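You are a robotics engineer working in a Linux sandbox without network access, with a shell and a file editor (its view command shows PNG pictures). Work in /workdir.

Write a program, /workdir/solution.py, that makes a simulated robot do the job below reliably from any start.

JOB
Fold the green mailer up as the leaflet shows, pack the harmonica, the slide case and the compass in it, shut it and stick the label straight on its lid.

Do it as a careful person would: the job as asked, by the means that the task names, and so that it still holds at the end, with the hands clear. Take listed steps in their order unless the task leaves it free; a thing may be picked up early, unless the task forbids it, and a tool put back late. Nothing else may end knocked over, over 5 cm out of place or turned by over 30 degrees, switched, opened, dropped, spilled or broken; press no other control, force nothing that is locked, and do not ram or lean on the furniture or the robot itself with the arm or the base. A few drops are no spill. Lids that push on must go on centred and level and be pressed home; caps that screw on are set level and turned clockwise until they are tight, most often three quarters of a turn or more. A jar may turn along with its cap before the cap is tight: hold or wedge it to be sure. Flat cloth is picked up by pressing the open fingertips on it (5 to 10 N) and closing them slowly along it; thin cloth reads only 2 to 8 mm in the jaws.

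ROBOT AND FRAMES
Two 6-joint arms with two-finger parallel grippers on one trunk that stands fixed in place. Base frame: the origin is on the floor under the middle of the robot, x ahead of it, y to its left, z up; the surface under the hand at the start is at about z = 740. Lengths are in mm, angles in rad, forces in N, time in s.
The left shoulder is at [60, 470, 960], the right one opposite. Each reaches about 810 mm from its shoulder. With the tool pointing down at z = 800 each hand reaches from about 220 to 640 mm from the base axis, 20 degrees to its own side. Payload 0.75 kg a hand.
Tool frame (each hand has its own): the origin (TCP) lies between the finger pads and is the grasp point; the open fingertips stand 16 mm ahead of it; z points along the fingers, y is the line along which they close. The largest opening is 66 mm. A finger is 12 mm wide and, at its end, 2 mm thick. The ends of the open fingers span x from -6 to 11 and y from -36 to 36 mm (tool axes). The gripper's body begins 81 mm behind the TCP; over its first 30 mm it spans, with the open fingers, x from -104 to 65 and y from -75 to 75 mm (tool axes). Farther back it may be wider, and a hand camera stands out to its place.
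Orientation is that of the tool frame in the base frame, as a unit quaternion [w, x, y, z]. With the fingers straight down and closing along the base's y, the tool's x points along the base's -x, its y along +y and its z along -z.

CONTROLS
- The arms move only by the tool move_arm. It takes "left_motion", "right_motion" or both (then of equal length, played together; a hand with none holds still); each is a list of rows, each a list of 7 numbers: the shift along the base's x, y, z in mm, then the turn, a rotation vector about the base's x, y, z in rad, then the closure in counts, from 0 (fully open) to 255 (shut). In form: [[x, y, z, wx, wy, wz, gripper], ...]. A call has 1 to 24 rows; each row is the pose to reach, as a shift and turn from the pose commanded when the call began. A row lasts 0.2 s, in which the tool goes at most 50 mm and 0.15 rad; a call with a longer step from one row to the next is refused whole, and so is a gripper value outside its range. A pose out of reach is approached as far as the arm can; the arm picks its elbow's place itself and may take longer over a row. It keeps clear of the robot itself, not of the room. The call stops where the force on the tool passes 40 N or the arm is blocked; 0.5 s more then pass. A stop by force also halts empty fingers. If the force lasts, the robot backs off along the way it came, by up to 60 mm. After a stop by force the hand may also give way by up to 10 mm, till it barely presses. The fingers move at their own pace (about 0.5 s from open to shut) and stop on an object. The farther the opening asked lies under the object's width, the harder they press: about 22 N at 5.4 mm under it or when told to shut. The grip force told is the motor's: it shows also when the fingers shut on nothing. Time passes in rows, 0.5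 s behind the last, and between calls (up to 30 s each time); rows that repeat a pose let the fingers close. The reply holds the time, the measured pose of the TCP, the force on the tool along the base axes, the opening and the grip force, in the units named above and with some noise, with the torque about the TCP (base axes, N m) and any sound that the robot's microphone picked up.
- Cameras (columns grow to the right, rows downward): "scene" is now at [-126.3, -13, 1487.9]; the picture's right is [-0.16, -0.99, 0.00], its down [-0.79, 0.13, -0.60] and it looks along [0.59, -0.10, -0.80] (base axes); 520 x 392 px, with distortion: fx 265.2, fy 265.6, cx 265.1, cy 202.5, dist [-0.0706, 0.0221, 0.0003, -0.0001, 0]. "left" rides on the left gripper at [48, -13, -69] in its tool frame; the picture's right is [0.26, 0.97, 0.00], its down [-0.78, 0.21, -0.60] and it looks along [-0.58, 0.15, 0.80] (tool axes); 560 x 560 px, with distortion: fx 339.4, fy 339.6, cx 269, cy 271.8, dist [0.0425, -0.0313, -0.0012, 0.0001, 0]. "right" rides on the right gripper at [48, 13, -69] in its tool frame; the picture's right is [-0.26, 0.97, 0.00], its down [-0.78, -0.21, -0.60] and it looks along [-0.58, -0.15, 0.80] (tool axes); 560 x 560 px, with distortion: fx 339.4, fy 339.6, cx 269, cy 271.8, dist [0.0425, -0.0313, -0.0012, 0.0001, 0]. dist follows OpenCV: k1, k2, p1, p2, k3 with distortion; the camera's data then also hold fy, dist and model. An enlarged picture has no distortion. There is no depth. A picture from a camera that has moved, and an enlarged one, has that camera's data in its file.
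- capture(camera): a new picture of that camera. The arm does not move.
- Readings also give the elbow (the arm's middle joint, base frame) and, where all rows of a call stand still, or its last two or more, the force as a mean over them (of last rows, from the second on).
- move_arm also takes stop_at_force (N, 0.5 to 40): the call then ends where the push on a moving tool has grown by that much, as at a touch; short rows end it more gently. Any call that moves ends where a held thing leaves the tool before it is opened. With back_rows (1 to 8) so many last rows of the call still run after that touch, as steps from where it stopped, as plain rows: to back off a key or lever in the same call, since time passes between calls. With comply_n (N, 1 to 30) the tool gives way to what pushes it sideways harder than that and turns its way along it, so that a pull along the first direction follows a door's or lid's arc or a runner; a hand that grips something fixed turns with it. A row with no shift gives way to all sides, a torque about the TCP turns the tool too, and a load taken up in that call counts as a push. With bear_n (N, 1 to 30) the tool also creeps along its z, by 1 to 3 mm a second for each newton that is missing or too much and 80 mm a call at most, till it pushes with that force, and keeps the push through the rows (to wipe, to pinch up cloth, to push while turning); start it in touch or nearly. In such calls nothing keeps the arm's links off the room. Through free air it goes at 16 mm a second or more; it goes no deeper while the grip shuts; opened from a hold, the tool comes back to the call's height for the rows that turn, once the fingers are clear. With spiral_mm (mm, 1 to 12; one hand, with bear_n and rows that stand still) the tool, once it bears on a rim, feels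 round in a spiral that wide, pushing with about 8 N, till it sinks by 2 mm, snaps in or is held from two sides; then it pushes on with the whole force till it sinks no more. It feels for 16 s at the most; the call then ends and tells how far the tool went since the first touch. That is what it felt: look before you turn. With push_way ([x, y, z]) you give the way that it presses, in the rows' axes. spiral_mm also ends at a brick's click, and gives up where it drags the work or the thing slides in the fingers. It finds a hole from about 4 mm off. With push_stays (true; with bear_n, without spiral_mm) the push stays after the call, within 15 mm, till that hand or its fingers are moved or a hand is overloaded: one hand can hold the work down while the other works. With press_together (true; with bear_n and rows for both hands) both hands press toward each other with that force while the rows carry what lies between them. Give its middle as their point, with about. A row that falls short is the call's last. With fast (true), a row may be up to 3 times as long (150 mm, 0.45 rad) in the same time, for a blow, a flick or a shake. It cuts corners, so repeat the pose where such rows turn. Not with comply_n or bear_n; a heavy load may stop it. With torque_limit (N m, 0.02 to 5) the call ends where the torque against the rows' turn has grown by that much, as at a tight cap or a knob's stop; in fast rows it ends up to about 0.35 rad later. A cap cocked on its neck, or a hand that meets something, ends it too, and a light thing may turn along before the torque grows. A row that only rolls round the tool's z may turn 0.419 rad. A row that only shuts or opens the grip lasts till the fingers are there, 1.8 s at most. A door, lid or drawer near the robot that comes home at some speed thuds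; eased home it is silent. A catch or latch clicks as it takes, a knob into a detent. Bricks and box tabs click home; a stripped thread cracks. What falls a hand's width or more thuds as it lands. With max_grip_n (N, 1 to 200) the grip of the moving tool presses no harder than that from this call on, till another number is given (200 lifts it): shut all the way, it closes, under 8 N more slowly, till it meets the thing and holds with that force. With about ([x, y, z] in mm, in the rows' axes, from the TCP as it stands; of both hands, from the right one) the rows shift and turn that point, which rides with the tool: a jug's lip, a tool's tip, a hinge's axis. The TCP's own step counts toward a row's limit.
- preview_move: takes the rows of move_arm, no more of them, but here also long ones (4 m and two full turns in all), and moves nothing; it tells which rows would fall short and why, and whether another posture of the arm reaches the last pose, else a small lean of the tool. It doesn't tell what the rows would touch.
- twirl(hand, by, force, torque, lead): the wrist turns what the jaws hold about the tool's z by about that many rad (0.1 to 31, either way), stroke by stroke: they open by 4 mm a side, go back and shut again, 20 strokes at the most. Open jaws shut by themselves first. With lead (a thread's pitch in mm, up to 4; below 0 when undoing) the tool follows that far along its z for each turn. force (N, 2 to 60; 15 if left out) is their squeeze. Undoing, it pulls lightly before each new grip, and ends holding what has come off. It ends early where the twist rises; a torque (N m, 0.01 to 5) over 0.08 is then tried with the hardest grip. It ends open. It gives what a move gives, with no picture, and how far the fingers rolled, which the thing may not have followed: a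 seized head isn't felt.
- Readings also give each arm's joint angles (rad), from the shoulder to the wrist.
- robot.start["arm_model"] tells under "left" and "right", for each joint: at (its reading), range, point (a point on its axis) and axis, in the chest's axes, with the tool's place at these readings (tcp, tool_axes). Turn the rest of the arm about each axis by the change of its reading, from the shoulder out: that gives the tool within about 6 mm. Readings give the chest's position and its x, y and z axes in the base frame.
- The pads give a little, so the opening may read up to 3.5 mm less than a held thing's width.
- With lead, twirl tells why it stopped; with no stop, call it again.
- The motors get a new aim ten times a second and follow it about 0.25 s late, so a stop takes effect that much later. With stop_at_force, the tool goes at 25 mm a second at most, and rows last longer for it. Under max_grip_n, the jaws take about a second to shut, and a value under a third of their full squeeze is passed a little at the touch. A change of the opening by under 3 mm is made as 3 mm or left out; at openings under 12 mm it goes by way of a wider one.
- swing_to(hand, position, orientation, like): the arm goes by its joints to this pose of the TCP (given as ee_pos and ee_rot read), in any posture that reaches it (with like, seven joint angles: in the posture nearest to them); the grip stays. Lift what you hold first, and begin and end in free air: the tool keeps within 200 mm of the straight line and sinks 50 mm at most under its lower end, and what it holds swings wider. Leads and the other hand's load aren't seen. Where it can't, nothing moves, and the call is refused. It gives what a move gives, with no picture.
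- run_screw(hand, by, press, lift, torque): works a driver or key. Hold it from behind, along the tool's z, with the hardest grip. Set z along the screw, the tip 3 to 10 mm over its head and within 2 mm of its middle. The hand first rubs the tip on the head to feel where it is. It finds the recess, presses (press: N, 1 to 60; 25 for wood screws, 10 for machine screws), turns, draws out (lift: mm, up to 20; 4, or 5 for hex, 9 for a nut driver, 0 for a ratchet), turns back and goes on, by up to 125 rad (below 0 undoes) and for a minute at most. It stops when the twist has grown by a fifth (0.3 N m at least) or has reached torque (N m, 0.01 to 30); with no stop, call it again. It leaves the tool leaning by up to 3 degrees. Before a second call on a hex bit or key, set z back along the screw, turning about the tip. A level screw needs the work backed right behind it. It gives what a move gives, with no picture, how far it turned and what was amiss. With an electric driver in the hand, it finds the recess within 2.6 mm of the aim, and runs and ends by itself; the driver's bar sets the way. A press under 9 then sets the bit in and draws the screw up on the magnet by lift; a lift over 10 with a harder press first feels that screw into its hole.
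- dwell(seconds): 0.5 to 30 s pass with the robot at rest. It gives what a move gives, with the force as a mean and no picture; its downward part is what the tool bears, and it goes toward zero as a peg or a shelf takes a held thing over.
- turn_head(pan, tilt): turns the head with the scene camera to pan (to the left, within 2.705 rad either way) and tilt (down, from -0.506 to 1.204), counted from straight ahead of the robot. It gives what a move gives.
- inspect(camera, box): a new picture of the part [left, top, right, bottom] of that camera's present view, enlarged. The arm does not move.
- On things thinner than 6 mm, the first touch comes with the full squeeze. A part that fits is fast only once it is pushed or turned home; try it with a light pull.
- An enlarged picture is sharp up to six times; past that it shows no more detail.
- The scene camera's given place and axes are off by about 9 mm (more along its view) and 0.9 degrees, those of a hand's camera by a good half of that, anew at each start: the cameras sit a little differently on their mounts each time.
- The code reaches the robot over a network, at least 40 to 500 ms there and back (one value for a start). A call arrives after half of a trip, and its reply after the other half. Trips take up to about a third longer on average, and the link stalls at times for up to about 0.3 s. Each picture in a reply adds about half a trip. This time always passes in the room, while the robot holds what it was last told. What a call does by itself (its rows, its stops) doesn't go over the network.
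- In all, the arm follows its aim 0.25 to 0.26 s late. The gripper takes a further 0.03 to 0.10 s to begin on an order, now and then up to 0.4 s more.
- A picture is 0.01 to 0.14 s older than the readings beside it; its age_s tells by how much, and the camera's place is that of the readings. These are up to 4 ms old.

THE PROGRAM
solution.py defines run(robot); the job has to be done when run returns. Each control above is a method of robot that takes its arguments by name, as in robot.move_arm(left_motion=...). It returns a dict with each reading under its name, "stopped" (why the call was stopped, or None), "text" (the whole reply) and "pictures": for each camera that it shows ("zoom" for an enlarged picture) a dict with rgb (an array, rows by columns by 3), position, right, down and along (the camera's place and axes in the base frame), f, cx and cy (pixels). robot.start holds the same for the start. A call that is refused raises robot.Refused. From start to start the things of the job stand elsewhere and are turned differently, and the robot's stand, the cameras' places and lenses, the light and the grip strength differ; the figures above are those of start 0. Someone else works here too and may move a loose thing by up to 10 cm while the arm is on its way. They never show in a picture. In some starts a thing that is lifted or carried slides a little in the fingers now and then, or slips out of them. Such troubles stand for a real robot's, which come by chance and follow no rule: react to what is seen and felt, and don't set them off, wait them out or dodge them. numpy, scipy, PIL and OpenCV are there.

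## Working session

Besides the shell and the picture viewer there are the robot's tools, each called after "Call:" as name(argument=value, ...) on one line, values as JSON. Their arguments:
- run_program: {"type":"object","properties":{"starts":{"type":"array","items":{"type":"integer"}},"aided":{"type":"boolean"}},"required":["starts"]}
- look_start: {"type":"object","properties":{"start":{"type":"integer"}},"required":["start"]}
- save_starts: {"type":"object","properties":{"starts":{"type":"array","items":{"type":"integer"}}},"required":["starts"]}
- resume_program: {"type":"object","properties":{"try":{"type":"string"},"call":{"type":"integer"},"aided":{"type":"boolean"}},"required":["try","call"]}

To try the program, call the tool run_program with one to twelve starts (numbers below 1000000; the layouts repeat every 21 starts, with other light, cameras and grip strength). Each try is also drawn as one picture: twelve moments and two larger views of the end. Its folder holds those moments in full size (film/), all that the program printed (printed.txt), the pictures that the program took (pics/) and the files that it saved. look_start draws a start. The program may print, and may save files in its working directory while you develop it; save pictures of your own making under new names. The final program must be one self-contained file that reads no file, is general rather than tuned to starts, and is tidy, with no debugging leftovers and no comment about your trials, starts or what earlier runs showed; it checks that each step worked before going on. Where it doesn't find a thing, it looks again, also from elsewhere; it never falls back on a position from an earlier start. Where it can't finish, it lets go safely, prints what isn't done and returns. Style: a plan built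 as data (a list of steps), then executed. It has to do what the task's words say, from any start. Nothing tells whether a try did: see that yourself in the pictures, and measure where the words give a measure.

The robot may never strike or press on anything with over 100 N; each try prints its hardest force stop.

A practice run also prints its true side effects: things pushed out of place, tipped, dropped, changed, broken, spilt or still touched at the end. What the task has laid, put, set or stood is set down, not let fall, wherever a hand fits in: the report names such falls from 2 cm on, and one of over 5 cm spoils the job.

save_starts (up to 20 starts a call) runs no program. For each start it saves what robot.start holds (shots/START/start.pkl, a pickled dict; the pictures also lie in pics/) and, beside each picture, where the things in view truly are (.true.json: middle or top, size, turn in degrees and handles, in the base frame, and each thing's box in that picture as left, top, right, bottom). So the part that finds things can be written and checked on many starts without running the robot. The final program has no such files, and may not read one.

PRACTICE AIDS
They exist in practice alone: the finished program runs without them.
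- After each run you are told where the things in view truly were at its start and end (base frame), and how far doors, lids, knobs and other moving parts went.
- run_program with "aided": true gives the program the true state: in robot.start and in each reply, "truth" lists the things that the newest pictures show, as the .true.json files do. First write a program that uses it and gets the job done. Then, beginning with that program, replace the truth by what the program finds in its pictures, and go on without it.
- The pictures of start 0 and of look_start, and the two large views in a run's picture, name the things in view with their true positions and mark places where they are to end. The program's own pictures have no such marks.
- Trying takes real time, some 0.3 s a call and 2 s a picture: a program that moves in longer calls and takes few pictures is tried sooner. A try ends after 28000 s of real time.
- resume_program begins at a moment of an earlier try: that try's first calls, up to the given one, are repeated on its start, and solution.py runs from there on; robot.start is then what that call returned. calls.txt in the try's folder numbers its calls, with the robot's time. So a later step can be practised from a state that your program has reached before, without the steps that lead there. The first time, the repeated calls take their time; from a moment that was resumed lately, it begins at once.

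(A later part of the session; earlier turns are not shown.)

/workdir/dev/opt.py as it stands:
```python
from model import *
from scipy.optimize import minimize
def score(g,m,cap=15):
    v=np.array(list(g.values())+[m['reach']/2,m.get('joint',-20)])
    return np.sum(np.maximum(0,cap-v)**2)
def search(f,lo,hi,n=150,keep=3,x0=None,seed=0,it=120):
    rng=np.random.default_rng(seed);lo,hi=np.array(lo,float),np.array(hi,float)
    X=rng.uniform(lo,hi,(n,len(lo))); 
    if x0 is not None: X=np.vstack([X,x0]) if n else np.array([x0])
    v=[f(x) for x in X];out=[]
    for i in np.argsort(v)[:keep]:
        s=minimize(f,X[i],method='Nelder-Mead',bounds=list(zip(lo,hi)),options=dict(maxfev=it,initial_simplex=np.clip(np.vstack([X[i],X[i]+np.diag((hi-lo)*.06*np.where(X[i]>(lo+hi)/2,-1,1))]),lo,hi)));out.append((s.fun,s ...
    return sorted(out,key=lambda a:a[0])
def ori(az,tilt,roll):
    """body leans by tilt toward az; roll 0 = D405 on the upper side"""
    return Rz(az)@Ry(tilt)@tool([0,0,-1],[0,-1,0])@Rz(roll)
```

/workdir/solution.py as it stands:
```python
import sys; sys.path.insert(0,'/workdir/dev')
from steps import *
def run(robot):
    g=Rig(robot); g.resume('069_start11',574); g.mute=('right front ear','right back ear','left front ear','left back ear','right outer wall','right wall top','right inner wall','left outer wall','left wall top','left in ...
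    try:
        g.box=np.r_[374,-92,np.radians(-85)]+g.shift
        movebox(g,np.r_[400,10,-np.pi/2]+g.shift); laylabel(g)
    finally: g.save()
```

```bash
cd /workdir; grep -n "def ori" -A4 dev/opt.py; cat runs/029_start11/solution.py | tail -22 | cut -c1-220; echo; cut -c1-200 runs/028_start11/printed.txt | head -24; cat runs/028_start11/solution.py | tail -8 | cut -c1-200
```

```text
14:def ori(az,tilt,roll):
15-    """body leans by tilt toward az; roll 0 = D405 on the upper side"""
16-    return Rz(az)@Ry(tilt)@tool([0,0,-1],[0,-1,0])@Rz(roll)
import sys; sys.path.insert(0,'/workdir/dev')
from steps import *
def run(robot):
    g=Rig(robot); g.resume('021_start11',99)
    try:
        g.F['right']=np.zeros(3); shift(g,'right',Z*60); unhold(g,'left'); sync(g); back(g); sync(g)
    finally: g.save()

45 edge box 354,-3,741,-90/0  | r w66/0 e[0.1 1.2 2.3] f[  6 -19   0]
46 lift box 355,-4,741,-89/0  | r w66/0 e[10.4 21.8 -2.2] f[ 1  0 -4]
48 top box 355,-4,741,-89/0  | r w66/0 e[ 3.7  4.7 -3.5] f[ 5 -4  1]
49 held box 355,-4,741,-89/0  | r w66/0 e[ 3.   6.9 -3.9] f[ 2 -1  1]
51 rel box 355,-4,741,-89/0  | r w66/0 e[-0.2 -0.5 -1.6] f[ 0  0 -4]
62 edge box 354,-2,741,-89/0  | r w66/0 e[-1.7 -1.6 -0.1] f[13 -5  6]
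63 lift box 353,-1,741,-89/0 rbe=62 | r w66/0 e[ 2.2 -1.5 -2.9] f[10 -7  6]
65 ear box 353,-1,741,-89/0 rbe=35 | r w66/0 e[-1.2  0.7  0.5] f[ 1 -1 -4]
68 at box 353,-1,741,-89/0 rbe=35 | r w66/0 e[-0.6  0.3 -0.7] f[ 2 -5  3]
69 under box 353,-1,741,-89/0 rbe=50 | r w66/0 e[0.4 2.1 1. ] f[ 5  0 -4]
71 45 box 353,-1,741,-89/0 B=30 rbe=52 | r w47/4 e[ 6.4  4.4 -5.8] f[ 4 10 -2]
72 85 box 352,1,741,-88/0 B=74 rbe=34 | r w23/2 e[ 8.7  7.1 -3.4] f[12  4 -4]
74 pinch box 352,1,741,-88/0 B=79 rbe=2 | r w3/23 e[ 9.   4.3 -3. ] f[11 -7  5]
76 unhold box 352,2,742,-88/0 B=79 rbe=2 | r w3/22 e[ 8.7  4.3 -3. ] f[ 4  4 15]
78 top box 347,7,743,-86/1 B=135 | r w3/22 e[3.3 2.8 2. ] f[ 3  2 21]
80 held box 346,7,743,-86/1 B=135 | r w3/22 e[3.1 2.4 2.2] f[ 0  5 18]
81 ret box 348,8,746,-85/2 rfe=1 B=82 rbe=4 | r w2/20 e[0.5 0.2 0.9] f[ 0  0 -4]
83 off box 348,9,741,-85/0 rfe=1 B=78 rbe=11 | r w30/0 e[-0.8 -1.2 -1.9] f[-3  5 -4]
import sys; sys.path.insert(0,'/workdir/dev')
from steps import *
def run(robot):
    g=Rig(robot); g.restore('/workdir/runs/008_start11/state_cal.pkl')
    try:
        front(g); sync(g); back(g); sync(g)
    finally: g.save()
```

```bash
cd /workdir; ls; ls src dev; wc -l src/* dev/*.py
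```

```text
dev
pics
runs
shots
solution.py
src
start0
dev:
__pycache__
blank.py
body.py
build.py
cal1.py
cal2.py
core.py
data.py
dry.py
geo.py
kin.py
lg.py
model.py
opt.py
plot.py
prog.py
rect.py
rig.py
sheet.py
steps.py
sv1.py
sv2.py
t1.py
t2.py
t3.py
t4.py
top.py
tv.py
tv2.py
zooms.pkl

src:
00_head.py
10_mailer.py
30_vision.py
    84 src/00_head.py
   101 src/10_mailer.py
   146 src/30_vision.py
    68 dev/blank.py
    14 dev/body.py
     5 dev/build.py
    21 dev/cal1.py
    24 dev/cal2.py
   243 dev/core.py
    18 dev/data.py
    48 dev/dry.py
    56 dev/geo.py
    24 dev/kin.py
     8 dev/lg.py
    94 dev/model.py
    16 dev/opt.py
    13 dev/plot.py
   331 dev/prog.py
    20 dev/rect.py
    50 dev/rig.py
    12 dev/sheet.py
   460 dev/steps.py
    20 dev/sv1.py
    15 dev/sv2.py
    28 dev/t1.py
    11 dev/t2.py
    15 dev/t3.py
    18 dev/t4.py
    13 dev/top.py
    21 dev/tv.py
    15 dev/tv2.py
  2012 total
```

```bash
cd /workdir; cat src/00_head.py src/10_mailer.py
```

```text
"""Fold the green mailer, pack it, shut it and label it.

The job is the list PLAN at the end of this file. Lengths are in mm, forces in N; angles are in
degrees, except joint angles and the yaw of a pose (rad). A pose is (x, y, yaw) on the table.
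The mailer's frame has its origin under the middle of its floor, x to the right, y towards the
lid and z up. Hand targets are poses of the fingertips.
"""
import re
from collections import namedtuple

import cv2
import numpy as np
from scipy.ndimage import map_coordinates
from scipy.optimize import least_squares
from scipy.spatial import cKDTree
from scipy.spatial.transform import Rotation

TABLE = 740.0
UP = np.array([0, 0, 1.0])
LEFT, RIGHT = -1, 1
HAND = {LEFT: "left", RIGHT: "right"}
HANDS = ("left", "right")


class Failed(Exception):
    """A step did not have its effect."""


# ---------------------------------------------------------------- rotations and frames

def unit(v):
    return np.asarray(v, float) / np.linalg.norm(v)


def spin(vector):
    """The rotation matrix of a rotation vector."""
    return cv2.Rodrigues(np.array(vector, float))[0]


def turn_between(start, end):
    return Rotation.from_matrix(end @ start.T).as_rotvec()


def rot_x(degrees):
    return spin([np.radians(degrees), 0, 0])


def rot_y(degrees):
    return spin([0, np.radians(degrees), 0])


def rot_z(degrees):
    return spin([0, 0, np.radians(degrees)])


def cos_sin(degrees):
    return np.cos(np.radians(degrees)), np.sin(np.radians(degrees))


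def tool_axes(fingers, jaws):
    """The orientation whose fingers point one way and close along another."""
    z = unit(fingers)
    y = unit(np.asarray(jaws, float) - z * np.dot(jaws, z))
    return np.c_[np.cross(y, z), y, z]


def frame(pose):
    return spin([0, 0, pose[2]]), np.array([pose[0], pose[1], TABLE])


def to_world(pose, points):
    rot, origin = frame(pose)
    return np.asarray(points, float) @ rot.T + origin


def to_local(pose, points):
    rot, origin = frame(pose)
    return (np.asarray(points, float) - origin) @ rot


def lattice(xs, ys, zs):
    return np.stack(np.meshgrid(xs, ys, zs, indexing="ij"), -1).reshape(-1, 3).astype(float)


# ---------------------------------------------------------------- the mailer as a hinged model

CARD = 2.8
Panel = namedtuple("Panel", "parent hinge outward outline")


def part(side, name):
    return HAND[side] + " " + name


def make_panels():
    def square(x0, x1, y0, y1):
        return [(x0, y0), (x1, y0), (x1, y1), (x0, y1)]

    flap = [(83, 224.5), (83, 254), (81, 263.5), (76, 271), (68.5, 276), (59, 278)]
    ear = [(95, 60.5), (148, 61), (148, 97.8), (122.5, 111.8), (95, 113.8)]
    wing = [(87, 118), (96, 118.5), (105, 123.5), (126, 147.5), (137, 164), (137, 201.5), (87, 219)]
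    panels = {
        "floor": Panel(None, None, None, square(-98, 98, -56.5, 56.5)),
        "front": Panel("floor", (0, -56.5), (0, -1), square(-96, 96, -115.3, -56.5)),
        "back": Panel("floor", (0, 56.5), (0, 1), square(-96, 96, 56.5, 115)),
        "lid": Panel("back", (0, 115), (0, 1), square(-88, 88, 115, 224.5)),
        "flap": Panel("lid", (0, 224.5), (0, 1), flap + [(-x, y) for x, y in flap[::-1]]),
    }
    for s in HAND:
        for name, parent, hinge, outline in (
                ("front ear", "front", 95, [(x, -y) for x, y in ear]),
                ("back ear", "back", 95, ear),
                ("outer", "floor", 98.2, square(98.2, 156.2, -58, 58)),
                ("rim", part(s, "outer"), 156.2, square(156.2, 163, -54, 54)),
                ("inner", part(s, "rim"), 163, [(163, -54), (220.5, -51), (220.5, 51), (163, 54)]),
                ("wing", "lid", 87, wing)):
            panels[part(s, name)] = Panel(parent, (s * hinge, 0), (s, 0), [(s * x, y) for x, y in outline])
    return {name: p._replace(outline=np.array(p.outline, float)) for name, p in panels.items()}


PANELS = make_panels()


def borders(outline):
    """The corners, next corners and outward normals of a convex outline."""
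    ends = np.roll(outline, -1, 0)
    normals = (ends - outline)[:, ::-1] * [1, -1] / np.linalg.norm(ends - outline, axis=1)[:, None]
    return outline, ends, normals * np.sign((outline[0] - outline.mean(0)) @ normals[0])


def within(outline, points):
    corners, _, normals = borders(outline)
    return (points[:, :2] @ normals.T - (corners * normals).sum(1)).max(1) < 0


def cut_edges(outline):
    """Short pieces (start, end, outward normal) of an outline where no other panel joins it."""
    pieces = []
    for a, b, normal in zip(*borders(outline)):
        stops = np.linspace(a, b, int(np.linalg.norm(b - a) / 8) + 2)
        pieces += [(p, q, normal) for p, q in zip(stops, stops[1:])]
    pieces = np.array(pieces)
    beyond = (pieces[:, 0] + pieces[:, 1]) / 2 + 1.5 * pieces[:, 2]
    return pieces[~np.any([within(p.outline, beyond) for p in PANELS.values()], 0)]


def at_height(points, z):
    return np.concatenate([points, np.full(points.shape[:-1] + (1,), z)], -1)


def fill(outline):
    low, high = outline.min(0) + .5, outline.max(0) - .5
    points = lattice(*[np.linspace(a, b, int((b - a) / 11) + 2) for a, b in zip(low, high)], [CARD / 2])
    return np.vstack([points[within(outline, points)], at_height(outline, CARD / 2)])


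CUTS = {name: cut_edges(p.outline) for name, p in PANELS.items()}
FILLS = {name: fill(p.outline) for name, p in PANELS.items()}


def fold_frames(folds):
    """Each panel's (rotation, shift) in the mailer's frame. A side's 'roll' is its rim's and
    its inner wall's folds together."""
    frames = {"floor": (np.eye(3), np.zeros(3))}
    for name, panel in list(PANELS.items())[1:]:
        rolled = name.endswith(("rim", "inner"))
        angle = folds.get(name.split()[0] + " roll", 0) / 2 if rolled else folds.get(name, 0)
        rot = spin(np.radians(angle) * np.array([panel.outward[1], -panel.outward[0], 0]))
        hinge = np.array([*panel.hinge, CARD / 2])
        outer_rot, shift = frames[panel.parent]
        frames[name] = outer_rot @ rot, outer_rot @ (hinge - rot @ hinge) + shift
    return frames


def on_panel(folds, name, x, y, off=0):
    """Where the point (x, y) of the flat blank lies, off its middle plane towards the inside."""
    rot, shift = fold_frames(folds)[name]
    return rot @ [x, y, CARD / 2 + off] + shift


def card_points(pose, folds):
    return to_world(pose, np.vstack([FILLS[name] @ rot.T + shift
                                     for name, (rot, shift) in fold_frames(folds).items()]))
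```

```bash
cd /workdir; cat src/30_vision.py; cat dev/geo.py dev/build.py
```

```text
# ---------------------------------------------------------------- pictures

def camera_axes(view):
    u, _, v = np.linalg.svd(np.c_[view["right"], view["down"], view["along"]])
    return u @ v


def placed(view, position, axes):
    return {**view, "position": position, "right": axes[:, 0], "down": axes[:, 1], "along": axes[:, 2]}


def nudged(view, change):
    """The view with its camera turned by change[:3] and shifted by change[3:]."""
    return placed(view, view["position"] + change[3:], spin(change[:3]) @ camera_axes(view))


def project(view, points):
    ray = (np.asarray(points, float) - view["position"]) @ camera_axes(view)
    x, y = ray[..., 0] / ray[..., 2], ray[..., 1] / ray[..., 2]
    if view.get("dist") is not None:
        k1, k2, p1, p2, k3 = view["dist"]
        r = x * x + y * y
        gain = 1 + k1 * r + k2 * r ** 2 + k3 * r ** 3
        x, y = (x * gain + 2 * p1 * x * y + p2 * (r + 2 * x * x),
                y * gain + p1 * (r + 2 * y * y) + 2 * p2 * x * y)
    return np.stack([view["f"] * x + view["cx"], view.get("fy", view["f"]) * y + view["cy"]], -1)


def blur(image, sigma):
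    return cv2.GaussianBlur(np.asarray(image, np.float32), (0, 0), sigma)


def blobs(mask, size):
    """The parts of a mask that are at least size pixels thick."""
    return cv2.morphologyEx(mask.astype(np.uint8), cv2.MORPH_OPEN, np.ones((size, size)))


def green_and_hidden(view):
    """How much each pixel is green card (0 to 1), and where an arm hides the card."""
    rgb = blur(view["rgb"], .6)
    light = rgb.mean(-1)
    green = rgb[..., 1] - (rgb[..., 0] + rgb[..., 2]) / 2
    tint = blur(green, 1) / (blur(light, 1) + 8)
    plain = tint < .2
    bright = plain & (light > np.percentile(light[plain], 55))
    table_tint, table_light = np.median(tint[bright]), np.median(light[bright])
    dark = plain & (light < table_light * np.where(tint < table_tint - .025, .85, .66))
    hidden = cv2.dilate(blobs(dark, 7), np.ones((7, 7)))
    return np.clip((green / (light + 8) - table_tint - .07) / .18, 0, 1), hidden > 0


# ---------------------------------------------------------------- following the mailer

POSE = ("x", "y", "yaw")


class Tracker:
    """Fits a drawing of the mailer to one picture. A state is a dict of x, y, yaw and the folds."""

    def __init__(self, view):
        self.view = view
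        self.green, hidden = green_and_hidden(view)
        self.weight = np.float32(~hidden)

    def frames(self, state):
        rot, origin = frame((state["x"], state["y"], np.radians(state["yaw"])))
        return {name: (rot @ r, rot @ t + origin) for name, (r, t) in fold_frames(state).items()}

    def cuts_in_view(self, state):
        """For each panel, the pieces of cut edge that face the camera and that no panel hides."""
        frames, eye = self.frames(state), self.view["position"]
        middles = np.vstack([at_height(CUTS[n][:, :2].mean(1), CARD / 2) @ r.T + t for n, (r, t) in frames.items()])
        normals = np.vstack([at_height(CUTS[n][:, 2], 0) @ r.T for n, (r, _) in frames.items()])
        seen = ((eye - middles) * normals).sum(1) > 0
        for name, (rot, shift) in frames.items():
            points, ways = (middles - shift) @ rot, (eye - middles) @ rot
            share = (CARD / 2 - points[:, 2]) / (ways[:, 2] + 1e-9)
            seen &= ~((share > .002) & within(PANELS[name].outline, points + share[:, None] * ways))
        stops = np.cumsum([len(CUTS[name]) for name in frames])[:-1]
        return {name: CUTS[name][mask] for name, mask in zip(frames, np.split(seen, stops))}

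    def draw(self, state, cuts):
        """The mailer's green faces as 1, with the table and the brown cut edges as 0."""
        faces, edges = [], []
        for name, (rot, shift) in self.frames(state).items():
            outline, ends = PANELS[name].outline, cuts[name][:, :2]
            faces.append(np.vstack([at_height(outline, 0), at_height(outline, CARD)]) @ rot.T + shift)
            edges.append(np.hstack([at_height(ends, .5), at_height(ends[:, ::-1], CARD - .5)]) @ rot.T + shift)
        image = np.zeros(self.green.shape, np.uint8)
        pixels = np.int32(project(self.view, np.vstack(faces)) * 16)
        for corners in np.split(pixels, np.cumsum([len(f) for f in faces])[:-1]):
            cv2.fillConvexPoly(image, cv2.convexHull(corners), 1, shift=4)
        cv2.fillPoly(image, np.int32(project(self.view, np.vstack(edges)) * 16), 0, shift=4)
        return image

    def difference(self, state, cuts, sigma):
        step = max(1, int(sigma))
        image = (self.draw(state, cuts) - self.green) * self.weight
        return blur(cv2.resize(image, None, fx=1 / step, fy=1 / step, interpolation=cv2.INTER_AREA),
                    sigma / step).ravel() * step

    def cost(self, state, sigma=2):
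        return float((self.difference(state, self.cuts_in_view(state), sigma) ** 2).sum())

    def scan(self, state, name, angles):
        return min(({**state, name: a} for a in angles), key=self.cost)

    def jump(self, state):
        """The state shifted and turned to where it covers most of the picture's green."""
        small = dict(dsize=None, fx=.25, fy=.25, interpolation=cv2.INTER_AREA)
        pad = 40
        score = np.pad(cv2.resize((2 * self.green - 1) * self.weight, **small), pad)
        here = np.array([state["x"], state["y"], TABLE])
        pixels_per_mm = (project(self.view, here + np.eye(3)[:2]) - project(self.view, here)).T
        best = []
        for turn in range(-42, 43, 6):
            turned = {**state, "yaw": state["yaw"] + turn}
            shape = cv2.resize(np.float32(self.draw(turned, self.cuts_in_view(turned))), **small)
            _, peak, _, at = cv2.minMaxLoc(cv2.matchTemplate(score, shape, cv2.TM_CCORR))
            dx, dy = np.linalg.solve(pixels_per_mm, (np.array(at) - pad) * 4.0)
            best.append((peak, {**turned, "x": state["x"] + dx, "y": state["y"] + dy}))
        return max(best, key=lambda b: b[0])[1]

    def refine(self, state, spread, sigmas=(8, 8, 4, 4, 2, 2)):
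        """Gauss-Newton on the values named in spread, each held to its start by that spread."""
        names, start = list(spread), dict(state)
        pull = np.array([1 / spread[n] for n in names])
        for sigma in sigmas:
            cuts = self.cuts_in_view(state)
            error = self.difference(state, cuts, sigma)
            columns = []
            for name in names:
                d = (1 + sigma / 4) * (.4 if name == "yaw" else .8 if name in POSE else 1.5)
                low, high = (self.difference({**state, name: state[name] + e}, cuts, sigma) for e in (-d, d))
                columns.append((high - low) / (2 * d))
            slope, moved = np.array(columns), np.array([state[n] - start[n] for n in names])
            change = np.linalg.solve(slope @ slope.T / 4 + np.diag(pull ** 2), -slope @ error / 4 - pull ** 2 * moved)
            state = {**state, **{n: state[n] + c for n, c in zip(names, change)}}
        return state

    def misfit(self, state):
        """The area in which drawing and picture plainly differ, as a share of the green."""
        wrong = blobs(abs(self.draw(state, self.cuts_in_view(state)) - self.green) * self.weight > .7, 5)
        return wrong.sum() / max(1, self.green.sum())


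import numpy as np
from scipy.spatial.transform import Rotation as Ro
def rv(v): return Ro.from_rotvec(np.asarray(v,float)).as_matrix()
def logR(R): return Ro.from_matrix(R).as_rotvec()
def Rx(d): return rv([np.radians(d),0,0])
def Ry(d): return rv([0,np.radians(d),0])
def Rz(d): return rv([0,0,np.radians(d)])
def q2R(q): return Ro.from_quat([q[1],q[2],q[3],q[0]]).as_matrix()
def R2q(R):
    x=Ro.from_matrix(R).as_quat(); return [float(x[3]),float(x[0]),float(x[1]),float(x[2])]
def unit(v): v=np.asarray(v,float); return v/np.linalg.norm(v)
DOWN=np.diag([-1.,1,-1])
SH={'left':np.array([60,470,960.]),'right':np.array([60,-470,960.])}
LO=np.array([-3.05,-1.815,0.035,-3.05,-1.83,-3.05]);HI=np.array([3.05,1.2217,3.1,3.05,2.199,3.05])
def ik(hand,p,R):
    """joint angles (6) with wrist pitch>=0 and the flipped one, plus wrist distance"""
    s=-1 if hand=='left' else 1
    w=np.asarray(p,float)-200*R[:,2]-SH[hand]
    az=np.arctan2(w[1],w[0]); r=np.hypot(w[0],w[1]); d=np.linalg.norm(w)
    a,b=np.hypot(59.55,300),300.; off=np.arctan2(59.55,300)
    if d>a+b: return None,d
    e=np.arccos((d*d-a*a-b*b)/(2*a*b))
    th=np.arctan2(r,w[2])-np.arctan2(b*np.sin(e),a+b*np.cos(e))
    q2=th-off; q3=e+off
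    M=(rv([0,0,az])@rv([0,q2+q3,0])).T@R
    A,B,C=Ro.from_matrix(M).as_euler('ZYZ')
    wrap=lambda x:(x+np.pi)%(2*np.pi)-np.pi
    return [np.array([s*az,q2,q3,s*A,B,s*C]),np.array([s*az,q2,q3,s*wrap(A+np.pi),-B,s*wrap(C+np.pi)])],d
def tool(z,y):
    z=unit(z);y=np.asarray(y,float);y=unit(y-z*(y@z));return np.c_[np.cross(y,z),y,z]
def camR(p): 
    R=np.c_[p['right'],p['down'],p['along']]; u,s,vt=np.linalg.svd(R); return u@vt
def project(p,X):
    X=np.asarray(X,float); c=(X-np.asarray(p['position']))@camR(p)
    x,y=c[...,0]/c[...,2],c[...,1]/c[...,2]
    if 'dist' in p and p['dist'] is not None:
        k1,k2,p1,p2,k3=p['dist']; r=x*x+y*y; f=1+k1*r+k2*r*r+k3*r**3
        x,y=x*f+2*p1*x*y+p2*(r+2*x*x),y*f+p1*(r+2*y*y)+2*p2*x*y
    return np.stack([p['f']*x+p['cx'],p.get('fy',p['f'])*y+p['cy']],-1)
def load(f):
    import json,cv2
    p=json.load(open(f[:-4]+'.json')); p['rgb']=cv2.imread(f)[...,::-1].copy(); return p
def fk(hand,q,full=False):
    s=-1 if hand=='left' else 1
    R=np.eye(3);p=SH[hand].copy();P=[];A=[]
    for qi,ax,l in zip(q,([0,0,s],[0,1,0],[0,1,0],[0,0,s],[0,1,0],[0,0,s]),([0,0,0],[59.55,0,300],[0,0,200],[0,0,100],[0,0,104.7],[0,0,95])):
        P.append(p);A.append(R@ax);R=R@rv(np.array(ax)*qi);p=p+R@l
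    return (p,R,np.array(P),np.array(A)) if full else (p,R)
def grav(hand,q):
    """gravity torque per joint in N m (rough link masses)"""
    p,R,P,A=fk(hand,q,True)
    ms=[(1,.79,P[1]*.3+P[2]*.7),(2,.32,(P[2]+P[3])/2),(3,.41,P[3]*.5+P[4]*.5),(4,.115,P[4]*.5+P[5]*.5),(5,.85,P[5]+R@[-12,0,-5])]
    t=np.zeros(6)
    for j,m,c in ms:
        for i in range(j+1): t[i]+=A[i]@np.cross(c-P[i],[0,0,-9.81*m])/1000
    return t
import glob
def source(): return ''.join(open(f).read() for f in sorted(glob.glob('/workdir/src/[0-9]*.py')))
def module():
    import importlib.util,sys
    open('/workdir/dev/prog.py','w').write(source()); sp=importlib.util.spec_from_file_location('prog','/workdir/dev/prog.py'); m=importlib.util.module_from_spec(sp); sys.modules['prog']=m; sp.loader.exec_module(m); return m
```

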